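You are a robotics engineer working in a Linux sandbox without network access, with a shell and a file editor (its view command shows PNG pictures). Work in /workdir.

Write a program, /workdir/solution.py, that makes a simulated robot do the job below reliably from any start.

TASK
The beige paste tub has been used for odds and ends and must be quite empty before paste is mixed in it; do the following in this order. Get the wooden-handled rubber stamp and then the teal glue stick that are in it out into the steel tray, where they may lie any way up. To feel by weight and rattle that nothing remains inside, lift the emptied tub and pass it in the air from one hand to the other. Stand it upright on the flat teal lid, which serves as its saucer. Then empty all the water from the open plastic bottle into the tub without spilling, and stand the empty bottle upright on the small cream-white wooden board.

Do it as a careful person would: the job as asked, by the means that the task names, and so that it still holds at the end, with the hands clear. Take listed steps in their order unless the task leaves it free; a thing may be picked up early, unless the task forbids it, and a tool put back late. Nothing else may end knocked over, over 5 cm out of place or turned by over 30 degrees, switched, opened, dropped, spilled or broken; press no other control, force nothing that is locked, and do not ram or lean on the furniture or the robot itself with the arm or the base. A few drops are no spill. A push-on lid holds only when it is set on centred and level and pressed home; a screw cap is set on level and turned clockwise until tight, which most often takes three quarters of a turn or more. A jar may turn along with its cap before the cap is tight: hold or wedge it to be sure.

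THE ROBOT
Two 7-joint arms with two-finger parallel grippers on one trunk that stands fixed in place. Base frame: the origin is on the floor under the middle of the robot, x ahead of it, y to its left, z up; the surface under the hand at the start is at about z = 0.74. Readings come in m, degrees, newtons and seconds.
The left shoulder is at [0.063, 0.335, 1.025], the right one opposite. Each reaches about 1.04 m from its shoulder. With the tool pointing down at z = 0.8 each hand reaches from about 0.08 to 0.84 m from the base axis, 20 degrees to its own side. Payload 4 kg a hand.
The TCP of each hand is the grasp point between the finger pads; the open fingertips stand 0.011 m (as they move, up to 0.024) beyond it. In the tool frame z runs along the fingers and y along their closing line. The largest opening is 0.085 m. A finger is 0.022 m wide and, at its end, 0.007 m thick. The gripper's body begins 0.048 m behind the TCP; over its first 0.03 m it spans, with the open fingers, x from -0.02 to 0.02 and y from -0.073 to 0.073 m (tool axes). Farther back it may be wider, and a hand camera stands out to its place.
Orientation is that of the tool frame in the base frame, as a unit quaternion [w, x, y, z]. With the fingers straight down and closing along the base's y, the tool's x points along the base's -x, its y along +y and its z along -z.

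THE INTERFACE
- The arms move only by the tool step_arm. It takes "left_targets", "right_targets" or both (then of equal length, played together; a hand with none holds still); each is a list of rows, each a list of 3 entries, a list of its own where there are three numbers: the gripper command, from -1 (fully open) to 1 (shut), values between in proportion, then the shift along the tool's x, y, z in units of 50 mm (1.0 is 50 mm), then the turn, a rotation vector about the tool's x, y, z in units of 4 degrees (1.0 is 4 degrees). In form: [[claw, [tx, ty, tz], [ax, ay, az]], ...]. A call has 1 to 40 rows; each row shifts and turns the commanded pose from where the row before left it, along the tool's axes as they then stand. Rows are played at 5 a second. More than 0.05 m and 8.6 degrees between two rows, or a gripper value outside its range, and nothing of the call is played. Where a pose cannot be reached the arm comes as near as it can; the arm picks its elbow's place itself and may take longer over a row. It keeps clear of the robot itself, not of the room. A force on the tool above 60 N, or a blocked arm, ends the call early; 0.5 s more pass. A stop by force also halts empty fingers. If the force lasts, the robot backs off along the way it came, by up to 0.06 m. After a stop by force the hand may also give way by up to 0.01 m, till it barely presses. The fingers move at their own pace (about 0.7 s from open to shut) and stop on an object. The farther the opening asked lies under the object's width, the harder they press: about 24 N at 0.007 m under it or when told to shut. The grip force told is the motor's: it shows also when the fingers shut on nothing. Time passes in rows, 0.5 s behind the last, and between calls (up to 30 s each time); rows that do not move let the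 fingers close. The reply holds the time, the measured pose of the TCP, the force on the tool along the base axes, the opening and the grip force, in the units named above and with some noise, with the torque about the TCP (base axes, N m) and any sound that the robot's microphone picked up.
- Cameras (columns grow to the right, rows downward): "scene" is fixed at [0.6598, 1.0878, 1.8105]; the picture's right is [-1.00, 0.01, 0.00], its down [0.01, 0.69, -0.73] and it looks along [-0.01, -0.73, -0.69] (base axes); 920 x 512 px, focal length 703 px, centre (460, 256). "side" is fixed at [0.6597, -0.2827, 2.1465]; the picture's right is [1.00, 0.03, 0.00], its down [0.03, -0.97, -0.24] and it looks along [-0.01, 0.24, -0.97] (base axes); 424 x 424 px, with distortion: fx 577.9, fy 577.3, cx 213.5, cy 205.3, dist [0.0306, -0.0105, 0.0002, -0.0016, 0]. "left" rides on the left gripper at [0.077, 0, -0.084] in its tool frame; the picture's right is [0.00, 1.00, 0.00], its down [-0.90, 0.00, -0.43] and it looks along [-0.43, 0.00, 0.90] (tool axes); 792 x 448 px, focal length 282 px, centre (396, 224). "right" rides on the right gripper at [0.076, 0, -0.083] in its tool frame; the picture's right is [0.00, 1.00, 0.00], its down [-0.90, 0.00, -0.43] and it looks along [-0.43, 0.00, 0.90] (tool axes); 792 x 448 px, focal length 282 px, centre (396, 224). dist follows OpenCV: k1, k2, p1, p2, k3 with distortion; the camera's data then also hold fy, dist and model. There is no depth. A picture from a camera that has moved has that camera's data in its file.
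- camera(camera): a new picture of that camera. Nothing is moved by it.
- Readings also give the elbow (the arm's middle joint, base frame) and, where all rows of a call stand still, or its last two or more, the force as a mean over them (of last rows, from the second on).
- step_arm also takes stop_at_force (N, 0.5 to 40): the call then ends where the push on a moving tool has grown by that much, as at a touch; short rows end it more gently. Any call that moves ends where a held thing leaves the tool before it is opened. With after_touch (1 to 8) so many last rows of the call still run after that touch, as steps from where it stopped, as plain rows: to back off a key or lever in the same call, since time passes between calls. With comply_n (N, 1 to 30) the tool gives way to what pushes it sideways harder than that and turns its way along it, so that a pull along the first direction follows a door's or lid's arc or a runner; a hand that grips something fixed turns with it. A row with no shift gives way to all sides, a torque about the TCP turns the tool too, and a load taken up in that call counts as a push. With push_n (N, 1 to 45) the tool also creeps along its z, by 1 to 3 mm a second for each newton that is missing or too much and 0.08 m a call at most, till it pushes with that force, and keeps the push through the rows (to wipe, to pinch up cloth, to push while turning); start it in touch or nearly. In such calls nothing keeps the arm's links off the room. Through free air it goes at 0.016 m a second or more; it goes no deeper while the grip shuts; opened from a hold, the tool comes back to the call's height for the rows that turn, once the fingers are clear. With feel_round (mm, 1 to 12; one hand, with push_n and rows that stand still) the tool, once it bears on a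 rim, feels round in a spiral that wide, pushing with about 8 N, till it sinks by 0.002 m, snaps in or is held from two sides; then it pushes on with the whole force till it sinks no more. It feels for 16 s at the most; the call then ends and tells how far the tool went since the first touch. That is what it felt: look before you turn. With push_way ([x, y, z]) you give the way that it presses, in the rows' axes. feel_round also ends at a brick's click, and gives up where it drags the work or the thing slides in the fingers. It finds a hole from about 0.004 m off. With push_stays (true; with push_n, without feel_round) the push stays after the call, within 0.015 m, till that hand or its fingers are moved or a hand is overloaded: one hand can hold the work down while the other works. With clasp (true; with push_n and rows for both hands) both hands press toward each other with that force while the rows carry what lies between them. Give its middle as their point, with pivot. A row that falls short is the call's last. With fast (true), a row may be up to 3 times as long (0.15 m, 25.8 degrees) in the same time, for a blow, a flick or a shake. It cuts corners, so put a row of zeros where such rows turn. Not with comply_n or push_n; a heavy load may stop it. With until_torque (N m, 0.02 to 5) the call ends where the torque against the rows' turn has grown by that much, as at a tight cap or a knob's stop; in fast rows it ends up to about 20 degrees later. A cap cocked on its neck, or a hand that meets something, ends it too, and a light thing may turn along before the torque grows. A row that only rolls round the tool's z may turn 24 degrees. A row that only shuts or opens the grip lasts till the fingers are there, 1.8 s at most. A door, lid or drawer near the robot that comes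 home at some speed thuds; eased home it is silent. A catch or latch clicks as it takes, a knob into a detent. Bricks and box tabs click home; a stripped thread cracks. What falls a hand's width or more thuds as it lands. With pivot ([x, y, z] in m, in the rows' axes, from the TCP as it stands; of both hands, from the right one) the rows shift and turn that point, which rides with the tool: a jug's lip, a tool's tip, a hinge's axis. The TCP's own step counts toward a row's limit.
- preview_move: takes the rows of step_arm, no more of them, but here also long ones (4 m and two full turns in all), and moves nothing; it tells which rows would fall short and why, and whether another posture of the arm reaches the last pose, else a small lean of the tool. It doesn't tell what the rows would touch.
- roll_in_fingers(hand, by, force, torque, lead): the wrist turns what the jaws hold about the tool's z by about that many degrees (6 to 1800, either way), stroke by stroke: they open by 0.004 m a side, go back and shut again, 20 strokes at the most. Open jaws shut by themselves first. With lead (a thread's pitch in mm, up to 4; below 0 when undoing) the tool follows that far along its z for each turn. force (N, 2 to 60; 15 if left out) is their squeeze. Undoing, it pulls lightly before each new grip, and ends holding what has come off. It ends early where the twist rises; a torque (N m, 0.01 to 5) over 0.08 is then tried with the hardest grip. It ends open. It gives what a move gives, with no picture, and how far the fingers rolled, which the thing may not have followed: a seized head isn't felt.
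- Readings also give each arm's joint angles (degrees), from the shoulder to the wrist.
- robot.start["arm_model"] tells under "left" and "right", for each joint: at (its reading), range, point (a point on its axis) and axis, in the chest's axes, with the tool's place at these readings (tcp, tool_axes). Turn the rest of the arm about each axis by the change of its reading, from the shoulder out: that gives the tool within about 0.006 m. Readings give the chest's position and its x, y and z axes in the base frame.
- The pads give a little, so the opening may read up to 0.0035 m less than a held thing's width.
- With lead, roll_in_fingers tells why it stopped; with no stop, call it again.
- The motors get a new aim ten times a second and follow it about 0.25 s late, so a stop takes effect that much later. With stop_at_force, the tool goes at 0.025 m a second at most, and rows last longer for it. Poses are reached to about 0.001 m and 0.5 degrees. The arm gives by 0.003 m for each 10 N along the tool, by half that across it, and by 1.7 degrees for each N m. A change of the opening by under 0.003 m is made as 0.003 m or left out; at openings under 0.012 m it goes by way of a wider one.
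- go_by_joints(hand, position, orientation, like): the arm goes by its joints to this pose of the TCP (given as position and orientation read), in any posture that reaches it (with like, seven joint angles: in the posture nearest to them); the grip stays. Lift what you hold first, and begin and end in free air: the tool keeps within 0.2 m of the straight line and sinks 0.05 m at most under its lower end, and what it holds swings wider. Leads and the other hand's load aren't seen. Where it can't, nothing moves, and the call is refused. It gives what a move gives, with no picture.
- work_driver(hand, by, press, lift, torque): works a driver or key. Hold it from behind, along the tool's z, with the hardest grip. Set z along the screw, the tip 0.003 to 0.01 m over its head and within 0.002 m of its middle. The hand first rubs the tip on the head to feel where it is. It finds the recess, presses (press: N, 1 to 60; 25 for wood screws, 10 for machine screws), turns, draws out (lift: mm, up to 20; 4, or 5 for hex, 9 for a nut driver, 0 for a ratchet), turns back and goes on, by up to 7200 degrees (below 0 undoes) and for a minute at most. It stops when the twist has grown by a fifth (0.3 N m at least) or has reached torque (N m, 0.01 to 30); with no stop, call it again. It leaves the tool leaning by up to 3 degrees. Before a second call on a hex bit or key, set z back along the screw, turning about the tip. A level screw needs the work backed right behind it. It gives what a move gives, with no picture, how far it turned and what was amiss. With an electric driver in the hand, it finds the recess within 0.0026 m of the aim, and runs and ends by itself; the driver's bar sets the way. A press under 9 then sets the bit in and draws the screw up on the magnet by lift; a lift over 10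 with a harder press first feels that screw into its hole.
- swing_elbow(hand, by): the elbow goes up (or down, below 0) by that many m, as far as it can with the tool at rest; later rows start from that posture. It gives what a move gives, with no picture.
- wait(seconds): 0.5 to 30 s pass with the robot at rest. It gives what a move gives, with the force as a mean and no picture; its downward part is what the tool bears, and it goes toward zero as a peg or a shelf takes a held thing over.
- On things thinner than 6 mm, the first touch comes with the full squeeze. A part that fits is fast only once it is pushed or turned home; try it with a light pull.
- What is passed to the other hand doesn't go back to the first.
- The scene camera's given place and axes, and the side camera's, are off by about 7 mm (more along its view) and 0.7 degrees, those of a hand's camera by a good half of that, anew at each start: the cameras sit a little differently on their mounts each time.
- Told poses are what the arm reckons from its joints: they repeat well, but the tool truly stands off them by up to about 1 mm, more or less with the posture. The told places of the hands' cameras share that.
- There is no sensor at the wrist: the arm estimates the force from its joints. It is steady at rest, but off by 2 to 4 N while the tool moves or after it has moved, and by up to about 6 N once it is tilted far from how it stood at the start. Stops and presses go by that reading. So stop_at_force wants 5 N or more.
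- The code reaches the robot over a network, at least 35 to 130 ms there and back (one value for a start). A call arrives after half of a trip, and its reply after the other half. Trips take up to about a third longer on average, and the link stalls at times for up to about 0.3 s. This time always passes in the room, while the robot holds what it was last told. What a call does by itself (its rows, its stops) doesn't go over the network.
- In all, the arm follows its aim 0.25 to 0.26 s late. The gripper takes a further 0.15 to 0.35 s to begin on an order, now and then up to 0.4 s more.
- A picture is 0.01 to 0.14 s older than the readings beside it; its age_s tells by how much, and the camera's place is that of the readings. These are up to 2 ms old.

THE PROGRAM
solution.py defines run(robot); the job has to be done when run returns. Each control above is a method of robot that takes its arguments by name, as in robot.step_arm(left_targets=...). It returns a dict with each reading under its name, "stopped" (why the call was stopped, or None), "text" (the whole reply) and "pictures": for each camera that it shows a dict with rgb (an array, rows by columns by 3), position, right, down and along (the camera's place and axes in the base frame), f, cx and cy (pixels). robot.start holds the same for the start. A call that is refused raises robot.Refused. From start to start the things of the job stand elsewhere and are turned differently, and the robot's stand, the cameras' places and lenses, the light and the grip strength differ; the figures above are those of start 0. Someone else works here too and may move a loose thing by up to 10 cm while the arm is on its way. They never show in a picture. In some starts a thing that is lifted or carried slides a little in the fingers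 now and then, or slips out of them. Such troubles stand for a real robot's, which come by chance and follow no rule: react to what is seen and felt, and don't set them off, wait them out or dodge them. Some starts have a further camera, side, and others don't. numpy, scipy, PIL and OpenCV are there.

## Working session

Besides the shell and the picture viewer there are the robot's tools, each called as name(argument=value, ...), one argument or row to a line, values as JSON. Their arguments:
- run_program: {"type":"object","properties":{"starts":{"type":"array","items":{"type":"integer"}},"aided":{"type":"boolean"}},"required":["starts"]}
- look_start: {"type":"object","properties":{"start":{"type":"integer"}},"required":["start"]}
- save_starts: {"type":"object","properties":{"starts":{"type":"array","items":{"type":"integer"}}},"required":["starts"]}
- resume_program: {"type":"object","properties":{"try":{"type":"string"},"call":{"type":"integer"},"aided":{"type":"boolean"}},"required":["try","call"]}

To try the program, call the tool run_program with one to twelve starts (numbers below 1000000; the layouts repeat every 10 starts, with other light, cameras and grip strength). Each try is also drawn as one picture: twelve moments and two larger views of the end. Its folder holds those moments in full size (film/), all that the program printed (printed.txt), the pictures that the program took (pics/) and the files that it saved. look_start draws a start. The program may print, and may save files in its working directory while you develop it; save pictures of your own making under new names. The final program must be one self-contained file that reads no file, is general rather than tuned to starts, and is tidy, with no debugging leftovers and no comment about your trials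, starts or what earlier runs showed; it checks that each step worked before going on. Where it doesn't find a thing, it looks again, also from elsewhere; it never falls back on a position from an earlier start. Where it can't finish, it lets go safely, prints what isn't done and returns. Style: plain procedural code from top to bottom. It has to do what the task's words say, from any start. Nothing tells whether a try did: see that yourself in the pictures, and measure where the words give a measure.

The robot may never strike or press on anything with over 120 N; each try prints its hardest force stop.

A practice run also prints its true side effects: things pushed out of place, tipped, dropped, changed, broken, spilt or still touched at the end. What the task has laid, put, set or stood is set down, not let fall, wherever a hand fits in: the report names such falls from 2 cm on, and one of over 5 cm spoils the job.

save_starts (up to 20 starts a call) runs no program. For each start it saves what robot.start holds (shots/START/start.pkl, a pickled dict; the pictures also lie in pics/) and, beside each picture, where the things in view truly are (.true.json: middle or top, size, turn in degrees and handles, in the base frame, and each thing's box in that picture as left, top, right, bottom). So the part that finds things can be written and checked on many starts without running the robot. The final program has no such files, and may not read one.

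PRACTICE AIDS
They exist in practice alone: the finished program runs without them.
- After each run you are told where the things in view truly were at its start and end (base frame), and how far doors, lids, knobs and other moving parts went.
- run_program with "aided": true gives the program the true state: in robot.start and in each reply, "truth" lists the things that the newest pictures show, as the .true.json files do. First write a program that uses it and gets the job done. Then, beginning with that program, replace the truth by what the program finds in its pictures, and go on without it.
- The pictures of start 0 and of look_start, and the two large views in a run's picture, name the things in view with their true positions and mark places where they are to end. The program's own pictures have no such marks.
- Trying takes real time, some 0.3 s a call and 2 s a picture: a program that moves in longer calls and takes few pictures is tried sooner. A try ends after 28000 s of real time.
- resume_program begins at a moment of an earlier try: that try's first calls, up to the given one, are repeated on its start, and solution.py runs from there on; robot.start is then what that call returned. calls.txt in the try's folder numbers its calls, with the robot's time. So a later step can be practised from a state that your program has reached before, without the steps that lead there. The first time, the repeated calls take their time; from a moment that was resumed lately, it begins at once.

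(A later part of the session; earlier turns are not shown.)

```bash
cd /workdir && ls runs runs/008_start7; grep -h -E "TUB MOVED|STOPPED|SOUND|bottle moved" runs/008_start*/printed.txt | cut -c1-220; cat > an1.py <<'E'
import pickle,sys,numpy as np
np.set_printoptions(precision=4,suppress=True,linewidth=200)
L=pickle.load(open(f'runs/008_start{sys.argv[1]}/log.pkl','rb'))
for i,e in enumerate(L['log']):
    if i<int(sys.argv[2]): continue
    n=e['now']
    s=f"{i} {e['control']} {e['args'] if e['control']!='go_by_joints' else ''} t={n['t']} R={n['right_position']} F={n['right_wrist_force']} w={n['right_gripper_width']} {e['stopped'] or ''}"
    if e['truth']:
        s+=' '+str([(t['centre'],t['size'],t['yaw']) for t in e['truth'] if t['name']=='water bottle'])
    print(s)
E
python an1.py 7 75
```

```text
runs:
002_start0
003_start0
004_start0
004_start1
004_start2
005_start0
006_start0
007_start0
008_start1
008_start10
008_start2
008_start3
008_start4
008_start5
008_start6
008_start7
008_start8
008_start9

runs/008_start7:
calls.txt
film
film.png
log.pkl
pics
printed.txt
solution.py
bottle moved [0. 0. 0.]
bottle moved [0. 0. 0.]
bottle moved [0. 0. 0.]
bottle moved [0. 0. 0.]
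bottle moved [0. 0. 0.]
bottle moved [0. 0. 0.]
bottle moved [0. 0. 0.]
bottle moved [0. 0. 0.]
bottle moved [0. 0. 0.]
bottle moved [0. 0. 0.]
75 camera {'camera': 'left'} t=108.1 R=[0.3991, -0.4496, 1.118] F=[0.8, 1.1, -1.2] w=0.0248  [([0.769, -0.273, 0.846], [0.064, 0.064, 0.213], 76.0)]
76 step_arm {'left_targets': 1} t=109.5 R=[0.3992, -0.4496, 1.118] F=[0.8, 1.2, -1.1] w=0.0248  [([0.769, -0.273, 0.846], [0.064, 0.064, 0.213], 76.0)]
77 step_arm {'left_targets': 4} t=111.0 R=[0.3992, -0.4496, 1.1179] F=[0.4, 0.2, -0.7] w=0.0248  [([0.769, -0.273, 0.846], [0.064, 0.064, 0.213], 76.0)]
78 camera {'camera': 'left'} t=111.0 R=[0.3992, -0.4496, 1.1179] F=[0.4, 0.2, -0.7] w=0.0248  [([0.769, -0.273, 0.846], [0.064, 0.064, 0.213], 76.0)]
79 step_arm {'left_targets': 14} t=114.6 R=[0.3992, -0.4496, 1.1181] F=[0.4, -1.7, -2.7] w=0.0248  [([0.769, -0.273, 0.846], [0.064, 0.064, 0.213], 76.0)]
80 step_arm {'right_targets': 1} t=116.1 R=[0.3992, -0.4496, 1.1182] F=[0.3, -1.8, -2.6] w=0.0851  [([0.769, -0.273, 0.846], [0.064, 0.064, 0.213], 76.0)]
81 camera {'camera': 'scene'} t=116.1 R=[0.3992, -0.4496, 1.1182] F=[0.3, -1.8, -2.6] w=0.0851  [([0.769, -0.273, 0.846], [0.064, 0.064, 0.213], 76.0)]
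82 go_by_joints  t=123.1 R=[0.7237, -0.351, 1.0701] F=[-0.5, -0.4, -1.9] w=0.0851  [([0.769, -0.273, 0.846], [0.064, 0.064, 0.213], 76.0)]
83 step_arm {'right_targets': 6} t=124.9 R=[0.7247, -0.3507, 0.8692] F=[0.0, -0.9, -2.1] w=0.0851  [([0.769, -0.273, 0.846], [0.064, 0.064, 0.213], 76.0)]
84 camera {'camera': 'right'} t=124.9 R=[0.7247, -0.3507, 0.8692] F=[0.0, -0.9, -2.1] w=0.0851  [([0.769, -0.273, 0.846], [0.064, 0.064, 0.213], 76.0)]
85 step_arm {'right_targets': 9} t=127.3 R=[0.769, -0.2729, 0.8392] F=[-1.2, -1.1, -0.8] w=0.0851  [([0.769, -0.273, 0.846], [0.064, 0.064, 0.213], 76.0)]
86 camera {'camera': 'right'} t=127.3 R=[0.769, -0.2729, 0.8392] F=[-1.2, -1.1, -0.8] w=0.0851  [([0.769, -0.273, 0.846], [0.064, 0.064, 0.213], 76.0)]
87 step_arm {'right_targets': 1} t=129.2 R=[0.7687, -0.2728, 0.8396] F=[-0.3, -2.0, -1.9] w=0.0589  [([0.769, -0.272, 0.847], [0.064, 0.064, 0.213], 76.0)]
88 step_arm {'right_targets': 10} t=131.7 R=[0.769, -0.2727, 0.9392] F=[-0.9, -3.0, -6.5] w=0.0589  [([0.769, -0.272, 0.946], [0.064, 0.064, 0.213], 76.0)]
89 camera {'camera': 'right'} t=131.7 R=[0.769, -0.2727, 0.9392] F=[-0.9, -3.0, -6.5] w=0.0589  [([0.769, -0.272, 0.946], [0.064, 0.064, 0.213], 76.0)]
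90 step_arm {'right_targets': 23} t=137.4 R=[0.372, -0.0588, 0.9457] F=[2.3, -1.9, -3.5] w=0.0589  [([0.373, -0.057, 0.953], [0.064, 0.064, 0.213], 160.0)]
91 step_arm {'left_targets': 8} t=140.0 R=[0.3722, -0.0589, 0.9458] F=[1.7, -1.5, -3.8] w=0.0589  [([0.373, -0.057, 0.953], [0.064, 0.064, 0.213], 160.0)]
92 camera {'camera': 'left'} t=140.0 R=[0.3722, -0.0589, 0.9458] F=[1.7, -1.5, -3.8] w=0.0589  [([0.373, -0.057, 0.953], [0.064, 0.064, 0.213], 160.0)]
93 step_arm {'right_targets': 25} t=145.7 R=[0.3148, -0.1007, 0.8488] F=[1.2, -1.3, -5.1] w=0.0589  [([0.32, -0.095, 0.851], [0.064, 0.064, 0.213], 135.0)]
94 camera {'camera': 'left'} t=145.7 R=[0.3148, -0.1007, 0.8488] F=[1.2, -1.3, -5.1] w=0.0589  [([0.32, -0.095, 0.851], [0.064, 0.064, 0.213], 135.0)]
95 step_arm {'right_targets': 25} t=151.3 R=[0.3017, -0.0838, 0.8732] F=[3.6, -1.5, -1.6] w=0.0589  [([0.307, -0.079, 0.872], [0.064, 0.064, 0.213], 127.0)]
96 camera {'camera': 'left'} t=151.3 R=[0.3017, -0.0838, 0.8732] F=[3.6, -1.5, -1.6] w=0.0589  [([0.307, -0.079, 0.872], [0.064, 0.064, 0.213], 127.0)]
97 step_arm {'right_targets': 25} t=156.9 R=[0.3272, -0.0135, 0.932] F=[1.2, 0.3, -1.5] w=0.0589  [([0.332, -0.013, 0.927], [0.064, 0.064, 0.213], 124.0)]
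98 camera {'camera': 'left'} t=156.9 R=[0.3272, -0.0135, 0.932] F=[1.2, 0.3, -1.5] w=0.0589  [([0.332, -0.013, 0.927], [0.064, 0.064, 0.213], 124.0)]
99 wait {'seconds': 4} t=161.5 R=[0.3273, -0.0135, 0.932] F=[0.9, 0.2, -1.0] w=0.0589  [([0.332, -0.013, 0.927], [0.064, 0.064, 0.213], 124.0)]
100 camera {'camera': 'left'} t=161.5 R=[0.3273, -0.0135, 0.932] F=[0.9, 0.2, -1.0] w=0.0589  [([0.332, -0.013, 0.927], [0.064, 0.064, 0.213], 124.0)]
101 step_arm {'right_targets': 24} t=166.9 R=[0.3724, -0.0589, 0.9459] F=[1.8, 0.1, -1.5] w=0.0583  [([0.376, -0.059, 0.952], [0.064, 0.064, 0.213], 159.0)]
102 camera {'camera': 'left'} t=166.9 R=[0.3724, -0.0589, 0.9459] F=[1.8, 0.1, -1.5] w=0.0583  [([0.376, -0.059, 0.952], [0.064, 0.064, 0.213], 159.0)]
103 step_arm {'left_targets': 8} t=169.1 R=[0.3723, -0.0591, 0.9454] F=[1.8, -1.6, -1.4] w=0.0583  [([0.376, -0.059, 0.952], [0.064, 0.064, 0.213], 159.0)]
104 step_arm {'right_targets': 25} t=176.2 R=[0.8905, 0.1996, 0.9312] F=[-0.3, -0.4, -1.9] w=0.0583  [([0.877, 0.193, 0.921], [0.064, 0.064, 0.213], 46.0)]
105 camera {'camera': 'right'} t=176.2 R=[0.8905, 0.1996, 0.9312] F=[-0.3, -0.4, -1.9] w=0.0583  [([0.877, 0.194, 0.921], [0.064, 0.064, 0.213], 46.0)]
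106 step_arm {'right_targets': 6} t=178.2 R=[0.8924, 0.1993, 0.8663] F=[-1.3, 0.7, 7.4] w=0.0583  [([0.879, 0.193, 0.856], [0.064, 0.064, 0.213], 46.0)]
107 step_arm {'right_targets': 16, 'stop_at_force': 5} t=179.2 R=[0.8924, 0.1992, 0.8665] F=[-2.0, -0.8, 0.4] w=0.0583 stopped in row 2 (right hand): the force on the tool changed by as much as was asked; the commanded pose now lies on the row's line, as far along as the tool got [([0.879, 0.193, 0.856], [0.064, 0.064, 0.213], 46.0)]
108 step_arm {'right_targets': 1} t=180.6 R=[0.8916, 0.1985, 0.8662] F=[0.1, 0.3, -3.6] w=0.0851  [([0.994, 0.217, 0.78], [0.064, 0.064, 0.213], 129.0)]
109 step_arm {'right_targets': 7} t=182.6 R=[0.8047, 0.1483, 0.8968] F=[0.9, -0.6, -1.4] w=0.0851  [([1.069, 0.113, 0.771], [0.064, 0.064, 0.213], -56.0)]
110 camera {'camera': 'right'} t=182.6 R=[0.8047, 0.1483, 0.8968] F=[0.9, -0.6, -1.4] w=0.0851  [([1.07, 0.112, 0.771], [0.064, 0.064, 0.213], -56.0)]
111 step_arm {'right_targets': 5} t=184.3 R=[0.8042, 0.1485, 1.0698] F=[0.2, -2.8, -1.7] w=0.0851  [([1.069, 0.113, 0.771], [0.064, 0.064, 0.213], -56.0)]
```

```bash
cd /workdir && cat > an2.py <<'E'
import pickle,sys,numpy as np
np.set_printoptions(precision=4,suppress=True,linewidth=200)
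for s in range(1,11):
    L=pickle.load(open(f'runs/008_start{s}/log.pkl','rb'))
    last={}
    for t in L['start']['truth']:
        if 'centre' in t: last[t['name']]=(np.array(t['centre']),-1)
    out=[]
    for i,e in enumerate(L['log']):
        for t in e['truth'] or []:
            if 'centre' not in t: continue
            c=np.array(t['centre'])
            if t['name'] in last and np.linalg.norm(c-last[t['name']][0])>0.003 and t['name'] not in('rubber stamp','glue stick'):
                out.append(f"{t['name']}@{last[t['name']][1]}-{i}:{(c-last[t['name']][0]).round(3)}")
            last[t['name']]=(c,i)
    print(s,len(L['log']),[o for o in out if not o.startswith('water') and not o.startswith('paste')], [o for o in out if o.startswith('water')][:1],[o for o in out if o.startswith('paste')][:1])
    del L
E
python an2.py
```

```text
1 115 ['paper ball@6-7:[-0.126 -0.184 -0.002]', 'paper ball@7-7:[0.126 0.184 0.002]', 'paper ball@7-8:[-0.126 -0.184 -0.002]', 'paper ball@8-8:[0.126 0.184 0.002]', 'paper ball@9-9:[-0.126 -0.184 -0.002]', 'paper ball@9-10:[0.126 0.184 0.002]', 'paper ball@10-10:[-0.126 -0.184 -0.002]', 'paper ball@10-11:[0.126 0.184 0.002]', 'paper ball@11-11:[-0.126 -0.184 -0.002]', 'paper ball@11-12:[0.126 0.184 0.002]', 'paper ball@12-12:[-0.126 -0.184 -0.002]', 'paper ball@12-13:[0.126 0.184 0.002]', 'paper ball@13-13:[-0.126 -0.184 -0.002]', 'paper ball@13-14:[0.126 0.184 0.002]', 'paper ball@70-71:[-0.126 -0.184 -0.002]', 'paper ball@71-71:[0.126 0.184 0.002]', 'paper ball@71-72:[-0.126 -0.184 -0.002]', 'paper ball@72-72:[0.126 0.184 0.002]', 'paper ball@73-73:[-0.126 -0.184 -0.002]', 'paper ball@73-74:[0.126 0.184 0.002]', 'paper ball@74-74:[-0.126 -0.184 -0.002]', 'paper ball@74-75:[0.126 0.184 0.002]', 'paper ball@75-75:[-0.126 -0.184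 -0.002]', 'paper ball@75-76:[0.126 0.184 0.002]', 'paper ball@76-76:[-0.126 -0.184 -0.002]', 'paper ball@76-77:[0.126 0.184 0.002]', 'paper ball@77-77:[-0.126 -0.184 -0.002]', 'paper ball@77-78:[0.126 0.184 0.002]', 'paper ball@78-78:[-0.126 -0.184 -0.002]', 'paper ball@78-79:[0.126 0.184 0.002]', 'paper ball@79-79:[-0.126 -0.184 -0.002]', 'paper ball@79-80:[0.126 0.184 0.002]', 'paper ball@80-80:[-0.126 -0.184 -0.002]', 'paper ball@80-81:[0.126 0.184 0.002]', 'paper ball@81-81:[-0.126 -0.184 -0.002]', 'paper ball@82-82:[0.126 0.184 0.002]', 'paper ball@82-83:[-0.126 -0.184 -0.002]', 'paper ball@83-83:[0.126 0.184 0.002]', 'paper ball@83-84:[-0.126 -0.184 -0.002]', 'paper ball@84-84:[0.126 0.184 0.002]', 'paper ball@85-85:[-0.126 -0.184 -0.002]', 'paper ball@85-86:[0.126 0.184 0.002]', 'paper ball@86-86:[-0.126 -0.184 -0.002]', 'eraser@72-86:[-0.133 -0.357  0.   ]', 'paper ball@86-87:[0.126 0.184 0.002]', 'paper ball@87-87:[-0.126 -0.184 -0.002]', 'paper ball@87-88:[0.126 0.184 0.002]', 'paper ball@88-88:[-0.126 -0.184 -0.002]', 'paper ball@88-89:[0.126 0.184 0.002]', 'paper ball@89-89:[-0.126 -0.184 -0.002]', 'paper ball@89-90:[0.126 0.184 0.002]', 'paper ball@90-90:[-0.126 -0.184 -0.002]', 'paper ball@90-91:[0.126 0.184 0.002]', 'paper ball@91-91:[-0.126 -0.184 -0.002]', 'paper ball@91-92:[0.126 0.184 0.002]', 'paper ball@92-92:[-0.126 -0.184 -0.002]', 'paper ball@92-93:[0.126 0.184 0.002]', 'paper ball@93-93:[-0.126 -0.184 -0.002]', 'paper ball@93-94:[0.126 0.184 0.002]', 'paper ball@94-94:[-0.126 -0.184 -0.002]', 'paper ball@94-95:[0.126 0.184 0.002]', 'paper ball@95-95:[-0.126 -0.184 -0.002]', 'paper ball@95-96:[0.126 0.184 0.002]', 'paper ball@96-96:[-0.126 -0.184 -0.002]', 'paper ball@96-97:[0.126 0.184 0.002]', 'paper ball@97-97:[-0.126 -0.184 -0.002]', 'paper ball@97-98:[0.126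 0.184 0.002]', 'paper ball@104-104:[-0.126 -0.184 -0.002]', 'paper ball@104-105:[0.126 0.184 0.002]', 'paper ball@105-105:[-0.126 -0.184 -0.002]', 'paper ball@105-106:[0.126 0.184 0.002]', 'paper ball@106-106:[-0.126 -0.184 -0.002]', 'eraser@92-107:[0.133 0.357 0.   ]'] ['water bottle@90-91:[-0.001  0.     0.093]'] ['paste tub@53-54:[0.    0.004 0.001]']
2 111 ['paper ball@10-10:[-0.126 -0.184 -0.002]', 'paper ball@10-11:[0.126 0.184 0.002]', 'paper ball@11-11:[-0.126 -0.184 -0.002]', 'paper ball@11-12:[0.126 0.184 0.002]', 'paper ball@12-12:[-0.126 -0.184 -0.002]', 'paper ball@12-13:[0.126 0.184 0.002]', 'paper ball@13-13:[-0.126 -0.184 -0.002]', 'paper ball@13-14:[0.126 0.184 0.002]', 'eraser@51-51:[-0.133 -0.358  0.   ]', 'eraser@51-52:[0.133 0.358 0.   ]', 'eraser@52-52:[-0.133 -0.358  0.   ]', 'eraser@52-53:[0.133 0.358 0.   ]', 'paper ball@68-69:[-0.126 -0.184 -0.002]', 'paper ball@69-69:[0.126 0.184 0.002]', 'paper ball@70-70:[-0.126 -0.184 -0.002]', 'paper ball@70-71:[0.126 0.184 0.002]', 'paper ball@71-71:[-0.126 -0.184 -0.002]', 'paper ball@71-72:[0.126 0.184 0.002]', 'paper ball@72-72:[-0.126 -0.184 -0.002]', 'paper ball@72-73:[0.126 0.184 0.002]', 'paper ball@73-73:[-0.126 -0.184 -0.002]', 'paper ball@73-74:[0.126 0.184 0.002]', 'paper ball@74-74:[-0.126 -0.184 -0.002]', 'paper ball@74-75:[0.126 0.184 0.002]', 'paper ball@75-75:[-0.126 -0.184 -0.002]', 'paper ball@75-76:[0.126 0.184 0.002]', 'paper ball@76-76:[-0.126 -0.184 -0.002]', 'paper ball@76-77:[0.126 0.184 0.002]', 'paper ball@77-77:[-0.126 -0.184 -0.002]', 'paper ball@77-78:[0.126 0.184 0.002]', 'paper ball@78-78:[-0.126 -0.184 -0.002]', 'paper ball@79-79:[0.126 0.184 0.002]', 'paper ball@79-80:[-0.126 -0.184 -0.002]', 'paper ball@80-80:[0.126 0.184 0.002]', 'paper ball@80-81:[-0.126 -0.184 -0.002]',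 'paper ball@81-81:[0.126 0.184 0.002]', 'paper ball@82-82:[-0.126 -0.184 -0.002]', 'eraser@54-82:[-0.133 -0.358  0.   ]', 'paper ball@82-83:[0.126 0.184 0.002]', 'eraser@88-103:[0.133 0.358 0.   ]'] ['water bottle@86-87:[0.    0.002 0.097]'] ['paste tub@51-52:[0.002 0.003 0.001]']
3 113 ['paper ball@6-7:[-0.126 -0.184 -0.002]', 'paper ball@7-7:[0.126 0.184 0.002]', 'paper ball@7-8:[-0.126 -0.184 -0.002]', 'paper ball@8-8:[0.126 0.184 0.002]', 'paper ball@9-9:[-0.126 -0.184 -0.002]', 'paper ball@9-10:[0.126 0.184 0.002]', 'paper ball@10-10:[-0.126 -0.184 -0.002]', 'paper ball@10-11:[0.126 0.184 0.002]', 'paper ball@11-11:[-0.126 -0.184 -0.002]', 'paper ball@11-12:[0.126 0.184 0.002]', 'paper ball@12-12:[-0.126 -0.184 -0.002]', 'paper ball@12-13:[0.126 0.184 0.002]', 'paper ball@13-13:[-0.126 -0.184 -0.002]', 'paper ball@13-14:[0.126 0.184 0.002]', 'eraser@51-51:[-0.133 -0.357  0.   ]', 'eraser@51-52:[0.133 0.357 0.   ]', 'eraser@52-52:[-0.133 -0.357  0.   ]', 'eraser@52-53:[0.133 0.357 0.   ]', 'eraser@53-53:[-0.133 -0.357  0.   ]', 'eraser@53-54:[0.133 0.357 0.   ]', 'eraser@54-54:[-0.133 -0.357  0.   ]', 'eraser@54-55:[0.133 0.357 0.   ]', 'paper ball@82-83:[-0.126 -0.184 -0.002]', 'paper ball@83-83:[0.126 0.184 0.002]', 'eraser@67-84:[-0.133 -0.357  0.   ]', 'paper ball@84-84:[-0.126 -0.184 -0.002]', 'paper ball@84-85:[0.126 0.184 0.002]', 'paper ball@85-85:[-0.126 -0.184 -0.002]', 'paper ball@85-86:[0.126 0.184 0.002]', 'paper ball@91-91:[-0.126 -0.184 -0.002]', 'paper ball@91-92:[0.126 0.184 0.002]', 'paper ball@92-92:[-0.126 -0.184 -0.002]', 'paper ball@92-93:[0.126 0.184 0.002]', 'paper ball@93-93:[-0.126 -0.184 -0.002]', 'paper ball@93-94:[0.126 0.184 0.002]', 'paper ball@94-94:[-0.126 -0.184 -0.002]', 'paper ball@94-95:[0.126 0.184 0.002]', 'paper ball@95-95:[-0.126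 -0.184 -0.002]', 'paper ball@95-96:[0.126 0.184 0.002]', 'paper ball@96-96:[-0.126 -0.184 -0.002]', 'paper ball@96-97:[0.126 0.184 0.002]', 'paper ball@97-97:[-0.126 -0.184 -0.002]', 'paper ball@97-98:[0.126 0.184 0.002]', 'paper ball@102-102:[-0.126 -0.184 -0.002]', 'paper ball@102-103:[0.126 0.184 0.002]', 'paper ball@103-103:[-0.126 -0.184 -0.002]', 'paper ball@103-104:[0.126 0.184 0.002]', 'paper ball@104-104:[-0.126 -0.184 -0.002]', 'eraser@90-105:[0.133 0.357 0.   ]'] ['water bottle@88-89:[0.    0.001 0.099]'] ['paste tub@53-54:[0.004 0.001 0.001]']
4 111 ['paper ball@6-7:[-0.126 -0.185 -0.002]', 'paper ball@7-7:[0.126 0.185 0.002]', 'paper ball@7-8:[-0.126 -0.185 -0.002]', 'paper ball@8-8:[0.126 0.185 0.002]', 'paper ball@9-9:[-0.126 -0.185 -0.002]', 'paper ball@9-10:[0.126 0.185 0.002]', 'paper ball@10-10:[-0.126 -0.185 -0.002]', 'paper ball@10-11:[0.126 0.185 0.002]', 'paper ball@11-11:[-0.126 -0.185 -0.002]', 'paper ball@11-12:[0.126 0.185 0.002]', 'paper ball@12-12:[-0.126 -0.185 -0.002]', 'paper ball@12-13:[0.126 0.185 0.002]', 'paper ball@13-13:[-0.126 -0.185 -0.002]', 'paper ball@13-14:[0.126 0.185 0.002]', 'paper ball@67-68:[-0.126 -0.185 -0.002]', 'paper ball@68-68:[0.126 0.185 0.002]', 'paper ball@68-69:[-0.126 -0.185 -0.002]', 'paper ball@69-69:[0.126 0.185 0.002]', 'paper ball@70-70:[-0.126 -0.185 -0.002]', 'paper ball@70-71:[0.126 0.185 0.002]', 'paper ball@71-71:[-0.126 -0.185 -0.002]', 'paper ball@71-72:[0.126 0.185 0.002]', 'paper ball@72-72:[-0.126 -0.185 -0.002]', 'paper ball@72-73:[0.126 0.185 0.002]', 'paper ball@73-73:[-0.126 -0.185 -0.002]', 'eraser@54-73:[-0.132 -0.358  0.   ]', 'paper ball@73-74:[0.126 0.185 0.002]', 'paper ball@74-74:[-0.126 -0.185 -0.002]', 'paper ball@74-75:[0.126 0.185 0.002]', 'paper ball@75-75:[-0.126 -0.185 -0.002]',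 'paper ball@75-76:[0.126 0.185 0.002]', 'paper ball@76-76:[-0.126 -0.185 -0.002]', 'paper ball@76-77:[0.126 0.185 0.002]', 'paper ball@77-77:[-0.126 -0.185 -0.002]', 'paper ball@77-78:[0.126 0.185 0.002]', 'paper ball@78-78:[-0.126 -0.185 -0.002]', 'paper ball@79-79:[0.126 0.185 0.002]', 'paper ball@79-80:[-0.126 -0.185 -0.002]', 'paper ball@80-80:[0.126 0.185 0.002]', 'paper ball@80-81:[-0.126 -0.185 -0.002]', 'paper ball@81-81:[0.126 0.185 0.002]', 'eraser@82-82:[0.132 0.358 0.   ]', 'eraser@82-83:[-0.132 -0.358  0.   ]', 'eraser@83-83:[0.132 0.358 0.   ]', 'eraser@83-84:[-0.132 -0.358  0.   ]', 'eraser@84-84:[0.132 0.358 0.   ]', 'eraser@84-85:[-0.132 -0.358  0.   ]', 'eraser@85-85:[0.132 0.358 0.   ]', 'eraser@85-86:[-0.132 -0.358  0.   ]', 'eraser@86-86:[0.132 0.358 0.   ]', 'eraser@86-87:[-0.132 -0.358  0.   ]', 'eraser@87-87:[0.132 0.358 0.   ]', 'eraser@87-88:[-0.132 -0.358  0.   ]', 'eraser@88-88:[0.132 0.358 0.   ]', 'paper ball@89-89:[-0.126 -0.185 -0.002]', 'eraser@88-89:[-0.132 -0.358  0.   ]', 'paper ball@89-90:[0.126 0.185 0.002]', 'paper ball@90-90:[-0.126 -0.185 -0.002]', 'paper ball@90-91:[0.126 0.185 0.002]', 'paper ball@91-91:[-0.126 -0.185 -0.002]', 'paper ball@91-92:[0.126 0.185 0.002]', 'paper ball@100-100:[-0.126 -0.185 -0.002]', 'paper ball@100-101:[0.126 0.185 0.002]', 'paper ball@101-101:[-0.126 -0.185 -0.002]', 'paper ball@101-102:[0.126 0.185 0.002]', 'paper ball@102-102:[-0.126 -0.185 -0.002]', 'eraser@102-103:[0.132 0.358 0.   ]'] ['water bottle@86-87:[ 0.002 -0.002  0.099]'] ['paste tub@51-52:[0.003 0.004 0.001]']
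5 114 ['paper ball@6-7:[-0.126 -0.184 -0.002]', 'paper ball@7-7:[0.126 0.184 0.002]', 'paper ball@7-8:[-0.126 -0.184 -0.002]', 'paper ball@8-8:[0.126 0.184 0.002]', 'paper ball@9-9:[-0.126 -0.184 -0.002]', 'paper ball@9-10:[0.126 0.184 0.002]', 'paper ball@10-10:[-0.126 -0.184 -0.002]', 'paper ball@10-11:[0.126 0.184 0.002]', 'paper ball@11-11:[-0.126 -0.184 -0.002]', 'paper ball@11-12:[0.126 0.184 0.002]', 'paper ball@12-12:[-0.126 -0.184 -0.002]', 'paper ball@12-13:[0.126 0.184 0.002]', 'paper ball@13-13:[-0.126 -0.184 -0.002]', 'paper ball@13-14:[0.126 0.184 0.002]', 'paper ball@69-70:[-0.126 -0.184 -0.002]', 'paper ball@70-70:[0.126 0.184 0.002]', 'paper ball@70-71:[-0.126 -0.184 -0.002]', 'paper ball@71-71:[0.126 0.184 0.002]', 'paper ball@71-72:[-0.126 -0.184 -0.002]', 'paper ball@72-72:[0.126 0.184 0.002]', 'paper ball@72-73:[-0.126 -0.184 -0.002]', 'paper ball@73-73:[0.126 0.184 0.002]', 'paper ball@73-74:[-0.126 -0.184 -0.002]', 'paper ball@74-74:[0.126 0.184 0.002]', 'paper ball@74-75:[-0.126 -0.184 -0.002]', 'paper ball@75-75:[0.126 0.184 0.002]', 'paper ball@75-76:[-0.126 -0.184 -0.002]', 'paper ball@76-76:[0.126 0.184 0.002]', 'paper ball@76-77:[-0.126 -0.184 -0.002]', 'paper ball@77-77:[0.126 0.184 0.002]', 'paper ball@77-78:[-0.126 -0.184 -0.002]', 'paper ball@78-78:[0.126 0.184 0.002]', 'paper ball@78-79:[-0.126 -0.184 -0.002]', 'paper ball@79-79:[0.126 0.184 0.002]', 'paper ball@79-80:[-0.126 -0.184 -0.002]', 'paper ball@80-80:[0.126 0.184 0.002]', 'paper ball@80-81:[-0.126 -0.184 -0.002]', 'paper ball@81-81:[0.126 0.184 0.002]', 'paper ball@81-82:[-0.126 -0.184 -0.002]', 'paper ball@82-82:[0.126 0.184 0.002]', 'paper ball@82-83:[-0.126 -0.184 -0.002]', 'paper ball@83-83:[0.126 0.184 0.002]', 'eraser@56-84:[-0.133 -0.357  0.   ]', 'paper ball@84-84:[-0.126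 -0.184 -0.002]', 'paper ball@84-85:[0.126 0.184 0.002]', 'paper ball@85-85:[-0.126 -0.184 -0.002]', 'paper ball@85-86:[0.126 0.184 0.002]', 'paper ball@86-86:[-0.126 -0.184 -0.002]', 'paper ball@86-87:[0.126 0.184 0.002]', 'paper ball@87-87:[-0.126 -0.184 -0.002]', 'paper ball@87-88:[0.126 0.184 0.002]', 'paper ball@88-88:[-0.126 -0.184 -0.002]', 'paper ball@88-89:[0.126 0.184 0.002]', 'paper ball@89-89:[-0.126 -0.184 -0.002]', 'paper ball@89-90:[0.126 0.184 0.002]', 'paper ball@90-90:[-0.126 -0.184 -0.002]', 'paper ball@90-91:[0.126 0.184 0.002]', 'paper ball@91-91:[-0.126 -0.184 -0.002]', 'paper ball@91-92:[0.126 0.184 0.002]', 'eraser@91-106:[0.133 0.357 0.   ]'] ['water bottle@89-90:[0.  0.  0.1]'] ['paste tub@53-54:[0.    0.004 0.001]']
6 115 ['paper ball@7-7:[-0.126 -0.184 -0.002]', 'paper ball@7-8:[0.126 0.184 0.002]', 'paper ball@8-8:[-0.126 -0.184 -0.002]', 'paper ball@8-9:[0.126 0.184 0.002]', 'paper ball@9-9:[-0.126 -0.184 -0.002]', 'paper ball@9-10:[0.126 0.184 0.002]', 'paper ball@10-10:[-0.126 -0.184 -0.002]', 'paper ball@10-11:[0.126 0.184 0.002]', 'paper ball@11-11:[-0.126 -0.184 -0.002]', 'paper ball@11-12:[0.126 0.184 0.002]', 'paper ball@12-12:[-0.126 -0.184 -0.002]', 'paper ball@12-13:[0.126 0.184 0.002]', 'paper ball@13-13:[-0.126 -0.184 -0.002]', 'paper ball@13-14:[0.126 0.184 0.002]', 'eraser@54-54:[-0.133 -0.358  0.   ]', 'eraser@54-55:[0.133 0.358 0.   ]', 'eraser@55-55:[-0.133 -0.358  0.   ]', 'eraser@55-56:[0.133 0.358 0.   ]', 'paper ball@71-71:[-0.126 -0.184 -0.002]', 'paper ball@71-72:[0.126 0.184 0.002]', 'paper ball@72-72:[-0.126 -0.184 -0.002]', 'paper ball@72-73:[0.126 0.184 0.002]', 'paper ball@73-73:[-0.126 -0.184 -0.002]', 'paper ball@73-74:[0.126 0.184 0.002]', 'paper ball@74-74:[-0.126 -0.184 -0.002]', 'paper ball@74-75:[0.126 0.184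 0.002]', 'paper ball@75-75:[-0.126 -0.184 -0.002]', 'paper ball@75-76:[0.126 0.184 0.002]', 'paper ball@76-76:[-0.126 -0.184 -0.002]', 'paper ball@76-77:[0.126 0.184 0.002]', 'paper ball@77-77:[-0.126 -0.184 -0.002]', 'paper ball@77-78:[0.126 0.184 0.002]', 'paper ball@78-78:[-0.126 -0.184 -0.002]', 'paper ball@78-79:[0.126 0.184 0.002]', 'paper ball@79-79:[-0.126 -0.184 -0.002]', 'paper ball@79-80:[0.126 0.184 0.002]', 'paper ball@80-80:[-0.126 -0.184 -0.002]', 'paper ball@80-81:[0.126 0.184 0.002]', 'paper ball@81-81:[-0.126 -0.184 -0.002]', 'paper ball@81-82:[0.126 0.184 0.002]', 'paper ball@82-82:[-0.126 -0.184 -0.002]', 'paper ball@82-83:[0.126 0.184 0.002]', 'paper ball@83-83:[-0.126 -0.184 -0.002]', 'paper ball@83-84:[0.126 0.184 0.002]', 'paper ball@84-84:[-0.126 -0.184 -0.002]', 'paper ball@84-85:[0.126 0.184 0.002]', 'paper ball@85-85:[-0.126 -0.184 -0.002]', 'eraser@57-85:[-0.133 -0.358  0.   ]', 'paper ball@85-86:[0.126 0.184 0.002]', 'paper ball@86-86:[-0.126 -0.184 -0.002]', 'paper ball@86-87:[0.126 0.184 0.002]', 'paper ball@87-87:[-0.126 -0.184 -0.002]', 'paper ball@87-88:[0.126 0.184 0.002]', 'paper ball@88-88:[-0.126 -0.184 -0.002]', 'eraser@88-88:[0.133 0.358 0.   ]', 'paper ball@88-89:[0.126 0.184 0.002]', 'paper ball@89-89:[-0.126 -0.184 -0.002]', 'paper ball@89-90:[0.126 0.184 0.002]', 'paper ball@90-90:[-0.126 -0.184 -0.002]', 'paper ball@90-91:[0.126 0.184 0.002]', 'paper ball@91-91:[-0.126 -0.184 -0.002]', 'paper ball@91-92:[0.126 0.184 0.002]', 'paper ball@92-92:[-0.126 -0.184 -0.002]', 'paper ball@92-93:[0.126 0.184 0.002]', 'paper ball@96-96:[-0.126 -0.184 -0.002]', 'paper ball@96-97:[0.126 0.184 0.002]', 'paper ball@97-97:[-0.126 -0.184 -0.002]', 'paper ball@97-98:[0.126 0.184 0.002]'] ['water bottle@90-91:[0.    0.001 0.099]'] ['paste tub@54-55:[0.005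 0.001 0.002]']
7 112 ['paper ball@6-7:[-0.126 -0.184 -0.002]', 'paper ball@7-7:[0.126 0.184 0.002]', 'paper ball@7-8:[-0.126 -0.184 -0.002]', 'paper ball@8-8:[0.126 0.184 0.002]', 'paper ball@9-9:[-0.126 -0.184 -0.002]', 'paper ball@9-10:[0.126 0.184 0.002]', 'paper ball@10-10:[-0.126 -0.184 -0.002]', 'paper ball@10-11:[0.126 0.184 0.002]', 'paper ball@11-11:[-0.126 -0.184 -0.002]', 'paper ball@11-12:[0.126 0.184 0.002]', 'paper ball@12-12:[-0.126 -0.184 -0.002]', 'paper ball@12-13:[0.126 0.184 0.002]', 'paper ball@13-13:[-0.126 -0.184 -0.002]', 'paper ball@13-14:[0.126 0.184 0.002]', 'paper ball@67-68:[-0.126 -0.184 -0.002]', 'paper ball@68-68:[0.126 0.184 0.002]', 'paper ball@68-69:[-0.126 -0.184 -0.002]', 'paper ball@69-69:[0.126 0.184 0.002]', 'paper ball@69-70:[-0.126 -0.184 -0.002]', 'paper ball@70-70:[0.126 0.184 0.002]', 'paper ball@70-71:[-0.126 -0.184 -0.002]', 'paper ball@71-71:[0.126 0.184 0.002]', 'paper ball@71-72:[-0.126 -0.184 -0.002]', 'paper ball@72-72:[0.126 0.184 0.002]', 'paper ball@72-73:[-0.126 -0.184 -0.002]', 'paper ball@73-73:[0.126 0.184 0.002]', 'paper ball@73-74:[-0.126 -0.184 -0.002]', 'paper ball@74-74:[0.126 0.184 0.002]', 'paper ball@74-75:[-0.126 -0.184 -0.002]', 'paper ball@75-75:[0.126 0.184 0.002]', 'paper ball@75-76:[-0.126 -0.184 -0.002]', 'paper ball@76-76:[0.126 0.184 0.002]', 'paper ball@76-77:[-0.126 -0.184 -0.002]', 'paper ball@77-77:[0.126 0.184 0.002]', 'paper ball@77-78:[-0.126 -0.184 -0.002]', 'paper ball@78-78:[0.126 0.184 0.002]', 'paper ball@78-79:[-0.126 -0.184 -0.002]', 'paper ball@79-79:[0.126 0.184 0.002]', 'paper ball@79-80:[-0.126 -0.184 -0.002]', 'paper ball@80-80:[0.126 0.184 0.002]', 'paper ball@80-81:[-0.126 -0.184 -0.002]', 'paper ball@81-81:[0.126 0.184 0.002]', 'eraser@54-82:[-0.133 -0.358  0.   ]', 'paper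 ball@84-84:[-0.126 -0.184 -0.002]', 'paper ball@84-85:[0.126 0.184 0.002]', 'eraser@85-85:[0.133 0.358 0.   ]', 'eraser@85-86:[-0.133 -0.358  0.   ]', 'eraser@86-86:[0.133 0.358 0.   ]', 'eraser@86-87:[-0.133 -0.358  0.   ]', 'eraser@87-87:[0.133 0.358 0.   ]', 'eraser@87-88:[-0.133 -0.358  0.   ]', 'eraser@88-88:[0.133 0.358 0.   ]', 'eraser@88-89:[-0.133 -0.358  0.   ]', 'eraser@89-89:[0.133 0.358 0.   ]'] ['water bottle@87-88:[0.    0.    0.099]'] ['paste tub@51-52:[ 0.    -0.004  0.001]']
8 112 ['paper ball@6-7:[-0.126 -0.185 -0.002]', 'paper ball@7-7:[0.126 0.185 0.002]', 'paper ball@7-8:[-0.126 -0.185 -0.002]', 'paper ball@8-8:[0.126 0.185 0.002]', 'paper ball@9-9:[-0.126 -0.185 -0.002]', 'paper ball@9-10:[0.126 0.185 0.002]', 'paper ball@10-10:[-0.126 -0.185 -0.002]', 'paper ball@10-11:[0.126 0.185 0.002]', 'paper ball@11-11:[-0.126 -0.185 -0.002]', 'paper ball@11-12:[0.126 0.185 0.002]', 'paper ball@12-12:[-0.126 -0.185 -0.002]', 'paper ball@12-13:[0.126 0.185 0.002]', 'paper ball@13-13:[-0.126 -0.185 -0.002]', 'paper ball@13-14:[0.126 0.185 0.002]', 'paper ball@66-69:[-0.126 -0.185 -0.002]', 'paper ball@69-69:[0.126 0.185 0.002]', 'paper ball@69-70:[-0.126 -0.185 -0.002]', 'paper ball@70-70:[0.126 0.185 0.002]', 'paper ball@71-71:[-0.126 -0.185 -0.002]', 'paper ball@71-72:[0.126 0.185 0.002]', 'paper ball@72-72:[-0.126 -0.185 -0.002]', 'paper ball@72-73:[0.126 0.185 0.002]', 'paper ball@73-73:[-0.126 -0.185 -0.002]', 'paper ball@73-74:[0.126 0.185 0.002]', 'paper ball@74-74:[-0.126 -0.185 -0.002]', 'paper ball@74-75:[0.126 0.185 0.002]', 'paper ball@75-75:[-0.126 -0.185 -0.002]', 'paper ball@75-76:[0.126 0.185 0.002]', 'paper ball@76-76:[-0.126 -0.185 -0.002]', 'paper ball@76-77:[0.126 0.185 0.002]', 'paper ball@77-77:[-0.126 -0.185 -0.002]', 'paper ball@77-78:[0.126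 0.185 0.002]', 'paper ball@78-78:[-0.126 -0.185 -0.002]', 'paper ball@78-79:[0.126 0.185 0.002]', 'paper ball@79-79:[-0.126 -0.185 -0.002]', 'paper ball@80-80:[0.126 0.185 0.002]', 'paper ball@80-81:[-0.126 -0.185 -0.002]', 'paper ball@81-81:[0.126 0.185 0.002]', 'paper ball@81-82:[-0.126 -0.185 -0.002]', 'paper ball@82-82:[0.126 0.185 0.002]', 'eraser@55-83:[-0.132 -0.358  0.   ]', 'eraser@85-85:[0.132 0.358 0.   ]', 'eraser@85-86:[-0.132 -0.358  0.   ]', 'eraser@86-86:[0.132 0.358 0.   ]', 'eraser@86-87:[-0.132 -0.358  0.   ]', 'eraser@87-87:[0.132 0.358 0.   ]', 'eraser@87-88:[-0.132 -0.358  0.   ]', 'eraser@88-88:[0.132 0.358 0.   ]', 'eraser@88-89:[-0.132 -0.358  0.   ]', 'eraser@89-89:[0.132 0.358 0.   ]', 'paper ball@90-90:[-0.126 -0.185 -0.002]', 'paper ball@90-91:[0.126 0.185 0.002]', 'paper ball@91-91:[-0.126 -0.185 -0.002]', 'paper ball@91-92:[0.126 0.185 0.002]', 'paper ball@92-92:[-0.126 -0.185 -0.002]', 'paper ball@92-93:[0.126 0.185 0.002]', 'paper ball@93-93:[-0.126 -0.185 -0.002]', 'paper ball@93-94:[0.126 0.185 0.002]', 'paper ball@94-94:[-0.126 -0.185 -0.002]', 'paper ball@94-95:[0.126 0.185 0.002]', 'paper ball@101-101:[-0.126 -0.185 -0.002]', 'paper ball@101-102:[0.126 0.185 0.002]', 'paper ball@102-102:[-0.126 -0.185 -0.002]', 'paper ball@102-103:[0.126 0.185 0.002]', 'paper ball@103-103:[-0.126 -0.185 -0.002]'] ['water bottle@87-88:[0.    0.001 0.099]'] ['paste tub@52-53:[ 0.004 -0.001  0.   ]']
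9 104 ['paper ball@6-7:[-0.126 -0.184 -0.002]', 'paper ball@7-7:[0.126 0.184 0.002]', 'paper ball@7-8:[-0.126 -0.184 -0.002]', 'paper ball@8-8:[0.126 0.184 0.002]', 'paper ball@9-9:[-0.126 -0.184 -0.002]', 'paper ball@9-10:[0.126 0.184 0.002]', 'paper ball@10-10:[-0.126 -0.184 -0.002]', 'paper ball@10-11:[0.126 0.184 0.002]', 'paper ball@11-11:[-0.126 -0.184 -0.002]', 'paper ball@11-12:[0.126 0.184 0.002]', 'paper ball@12-12:[-0.126 -0.184 -0.002]', 'paper ball@12-13:[0.126 0.184 0.002]', 'paper ball@13-13:[-0.126 -0.184 -0.002]', 'paper ball@13-14:[0.126 0.184 0.002]', 'paper ball@67-68:[-0.126 -0.184 -0.002]', 'paper ball@68-68:[0.126 0.184 0.002]', 'paper ball@68-69:[-0.126 -0.184 -0.002]', 'paper ball@69-69:[0.126 0.184 0.002]', 'paper ball@69-70:[-0.126 -0.184 -0.002]', 'paper ball@70-70:[0.126 0.184 0.002]', 'paper ball@70-71:[-0.126 -0.184 -0.002]', 'paper ball@71-71:[0.126 0.184 0.002]', 'paper ball@71-72:[-0.126 -0.184 -0.002]', 'paper ball@72-72:[0.126 0.184 0.002]', 'paper ball@72-73:[-0.126 -0.184 -0.002]', 'paper ball@73-73:[0.126 0.184 0.002]', 'paper ball@73-74:[-0.126 -0.184 -0.002]', 'paper ball@74-74:[0.126 0.184 0.002]', 'paper ball@74-75:[-0.126 -0.184 -0.002]', 'paper ball@75-75:[0.126 0.184 0.002]', 'paper ball@75-76:[-0.126 -0.184 -0.002]', 'paper ball@76-76:[0.126 0.184 0.002]', 'paper ball@76-77:[-0.126 -0.184 -0.002]', 'paper ball@77-77:[0.126 0.184 0.002]', 'paper ball@77-78:[-0.126 -0.184 -0.002]', 'paper ball@78-78:[0.126 0.184 0.002]', 'paper ball@78-79:[-0.126 -0.184 -0.002]', 'paper ball@79-79:[0.126 0.184 0.002]', 'paper ball@79-80:[-0.126 -0.184 -0.002]', 'paper ball@80-80:[0.126 0.184 0.002]', 'paper ball@80-81:[-0.126 -0.184 -0.002]', 'paper ball@81-81:[0.126 0.184 0.002]', 'eraser@54-82:[-0.133 -0.357  0.   ]'] ['water bottle@87-88:[0.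    0.001 0.099]'] ['paste tub@51-52:[-0.001  0.006  0.001]']
10 114 ['paper ball@6-7:[-0.126 -0.184 -0.002]', 'paper ball@7-7:[0.126 0.184 0.002]', 'paper ball@7-8:[-0.126 -0.184 -0.002]', 'paper ball@8-8:[0.126 0.184 0.002]', 'paper ball@9-9:[-0.126 -0.184 -0.002]', 'paper ball@9-10:[0.126 0.184 0.002]', 'paper ball@10-10:[-0.126 -0.184 -0.002]', 'paper ball@10-11:[0.126 0.184 0.002]', 'paper ball@11-11:[-0.126 -0.184 -0.002]', 'paper ball@11-12:[0.126 0.184 0.002]', 'paper ball@12-12:[-0.126 -0.184 -0.002]', 'paper ball@12-13:[0.126 0.184 0.002]', 'paper ball@13-13:[-0.126 -0.184 -0.002]', 'paper ball@13-14:[0.126 0.184 0.002]', 'paper ball@70-71:[-0.126 -0.184 -0.002]', 'paper ball@71-71:[0.126 0.184 0.002]', 'paper ball@71-72:[-0.126 -0.184 -0.002]', 'paper ball@72-72:[0.126 0.184 0.002]', 'paper ball@73-73:[-0.126 -0.184 -0.002]', 'paper ball@73-74:[0.126 0.184 0.002]', 'paper ball@74-74:[-0.126 -0.184 -0.002]', 'paper ball@74-75:[0.126 0.184 0.002]', 'paper ball@75-75:[-0.126 -0.184 -0.002]', 'paper ball@75-76:[0.126 0.184 0.002]', 'paper ball@76-76:[-0.126 -0.184 -0.002]', 'paper ball@76-77:[0.126 0.184 0.002]', 'paper ball@77-77:[-0.126 -0.184 -0.002]', 'paper ball@77-78:[0.126 0.184 0.002]', 'paper ball@78-78:[-0.126 -0.184 -0.002]', 'paper ball@78-79:[0.126 0.184 0.002]', 'paper ball@79-79:[-0.126 -0.184 -0.002]', 'paper ball@79-80:[0.126 0.184 0.002]', 'paper ball@80-80:[-0.126 -0.184 -0.002]', 'paper ball@80-81:[0.126 0.184 0.002]', 'paper ball@81-81:[-0.126 -0.184 -0.002]', 'paper ball@82-82:[0.126 0.184 0.002]', 'paper ball@82-83:[-0.126 -0.184 -0.002]', 'paper ball@83-83:[0.126 0.184 0.002]', 'paper ball@83-84:[-0.126 -0.184 -0.002]', 'paper ball@84-84:[0.126 0.184 0.002]', 'eraser@72-85:[-0.133 -0.357  0.   ]', 'paper ball@86-86:[-0.126 -0.184 -0.002]',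 'eraser@86-86:[0.133 0.357 0.   ]', 'paper ball@86-87:[0.126 0.184 0.002]', 'eraser@86-87:[-0.133 -0.357  0.   ]', 'eraser@87-87:[0.133 0.357 0.   ]', 'eraser@87-88:[-0.133 -0.357  0.   ]', 'eraser@88-88:[0.133 0.357 0.   ]', 'eraser@88-89:[-0.133 -0.357  0.   ]', 'eraser@89-89:[0.133 0.357 0.   ]', 'eraser@89-90:[-0.133 -0.357  0.   ]', 'eraser@90-90:[0.133 0.357 0.   ]', 'eraser@90-91:[-0.133 -0.357  0.   ]', 'eraser@91-91:[0.133 0.357 0.   ]', 'paper ball@95-95:[-0.126 -0.184 -0.002]', 'paper ball@95-96:[0.126 0.184 0.002]', 'paper ball@96-96:[-0.126 -0.184 -0.002]', 'paper ball@96-97:[0.126 0.184 0.002]', 'paper ball@97-97:[-0.126 -0.184 -0.002]', 'paper ball@97-98:[0.126 0.184 0.002]', 'paper ball@98-98:[-0.126 -0.184 -0.002]', 'paper ball@98-99:[0.126 0.184 0.002]'] ['water bottle@89-90:[0.    0.001 0.1  ]'] ['paste tub@53-54:[0.002 0.004 0.002]']
```

```bash
cd /workdir && cat > an3.py <<'E'
import pickle,sys,numpy as np,cv2
L=pickle.load(open(f'runs/{sys.argv[1]}/log.pkl','rb'))
ims=[]
for i in map(int,sys.argv[2].split(',')):
    e=L['log'][i]
    for k,p in e['pictures'].items():
        im=np.ascontiguousarray(p['rgb'][...,::-1]); im=cv2.resize(im,(792,448)); cv2.putText(im,f'{i} {k}',(5,15),0,0.5,(0,255,255),1); ims.append(im)
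while len(ims)%2: ims.append(ims[0]*0)
cv2.imwrite('v/a.png',np.vstack([np.hstack(ims[i:i+2]) for i in range(0,len(ims),2)]))
E
python an3.py 008_start7 89,100,102,105; grep -n -i -E "slid|slip" runs/008_start7/calls.txt | head -3; tail -n 14 runs/008_start7/calls.txt | cut -c1-200
```

```text
99 156.9 s camera
100 161.5 s wait
101 161.5 s camera
102 166.9 s step_arm
103 166.9 s camera
104 169.1 s step_arm
105 176.2 s step_arm
106 176.3 s camera
107 178.2 s step_arm
108 179.2 s step_arm
109 180.6 s step_arm
110 182.6 s step_arm
111 182.6 s camera
112 184.3 s step_arm
```

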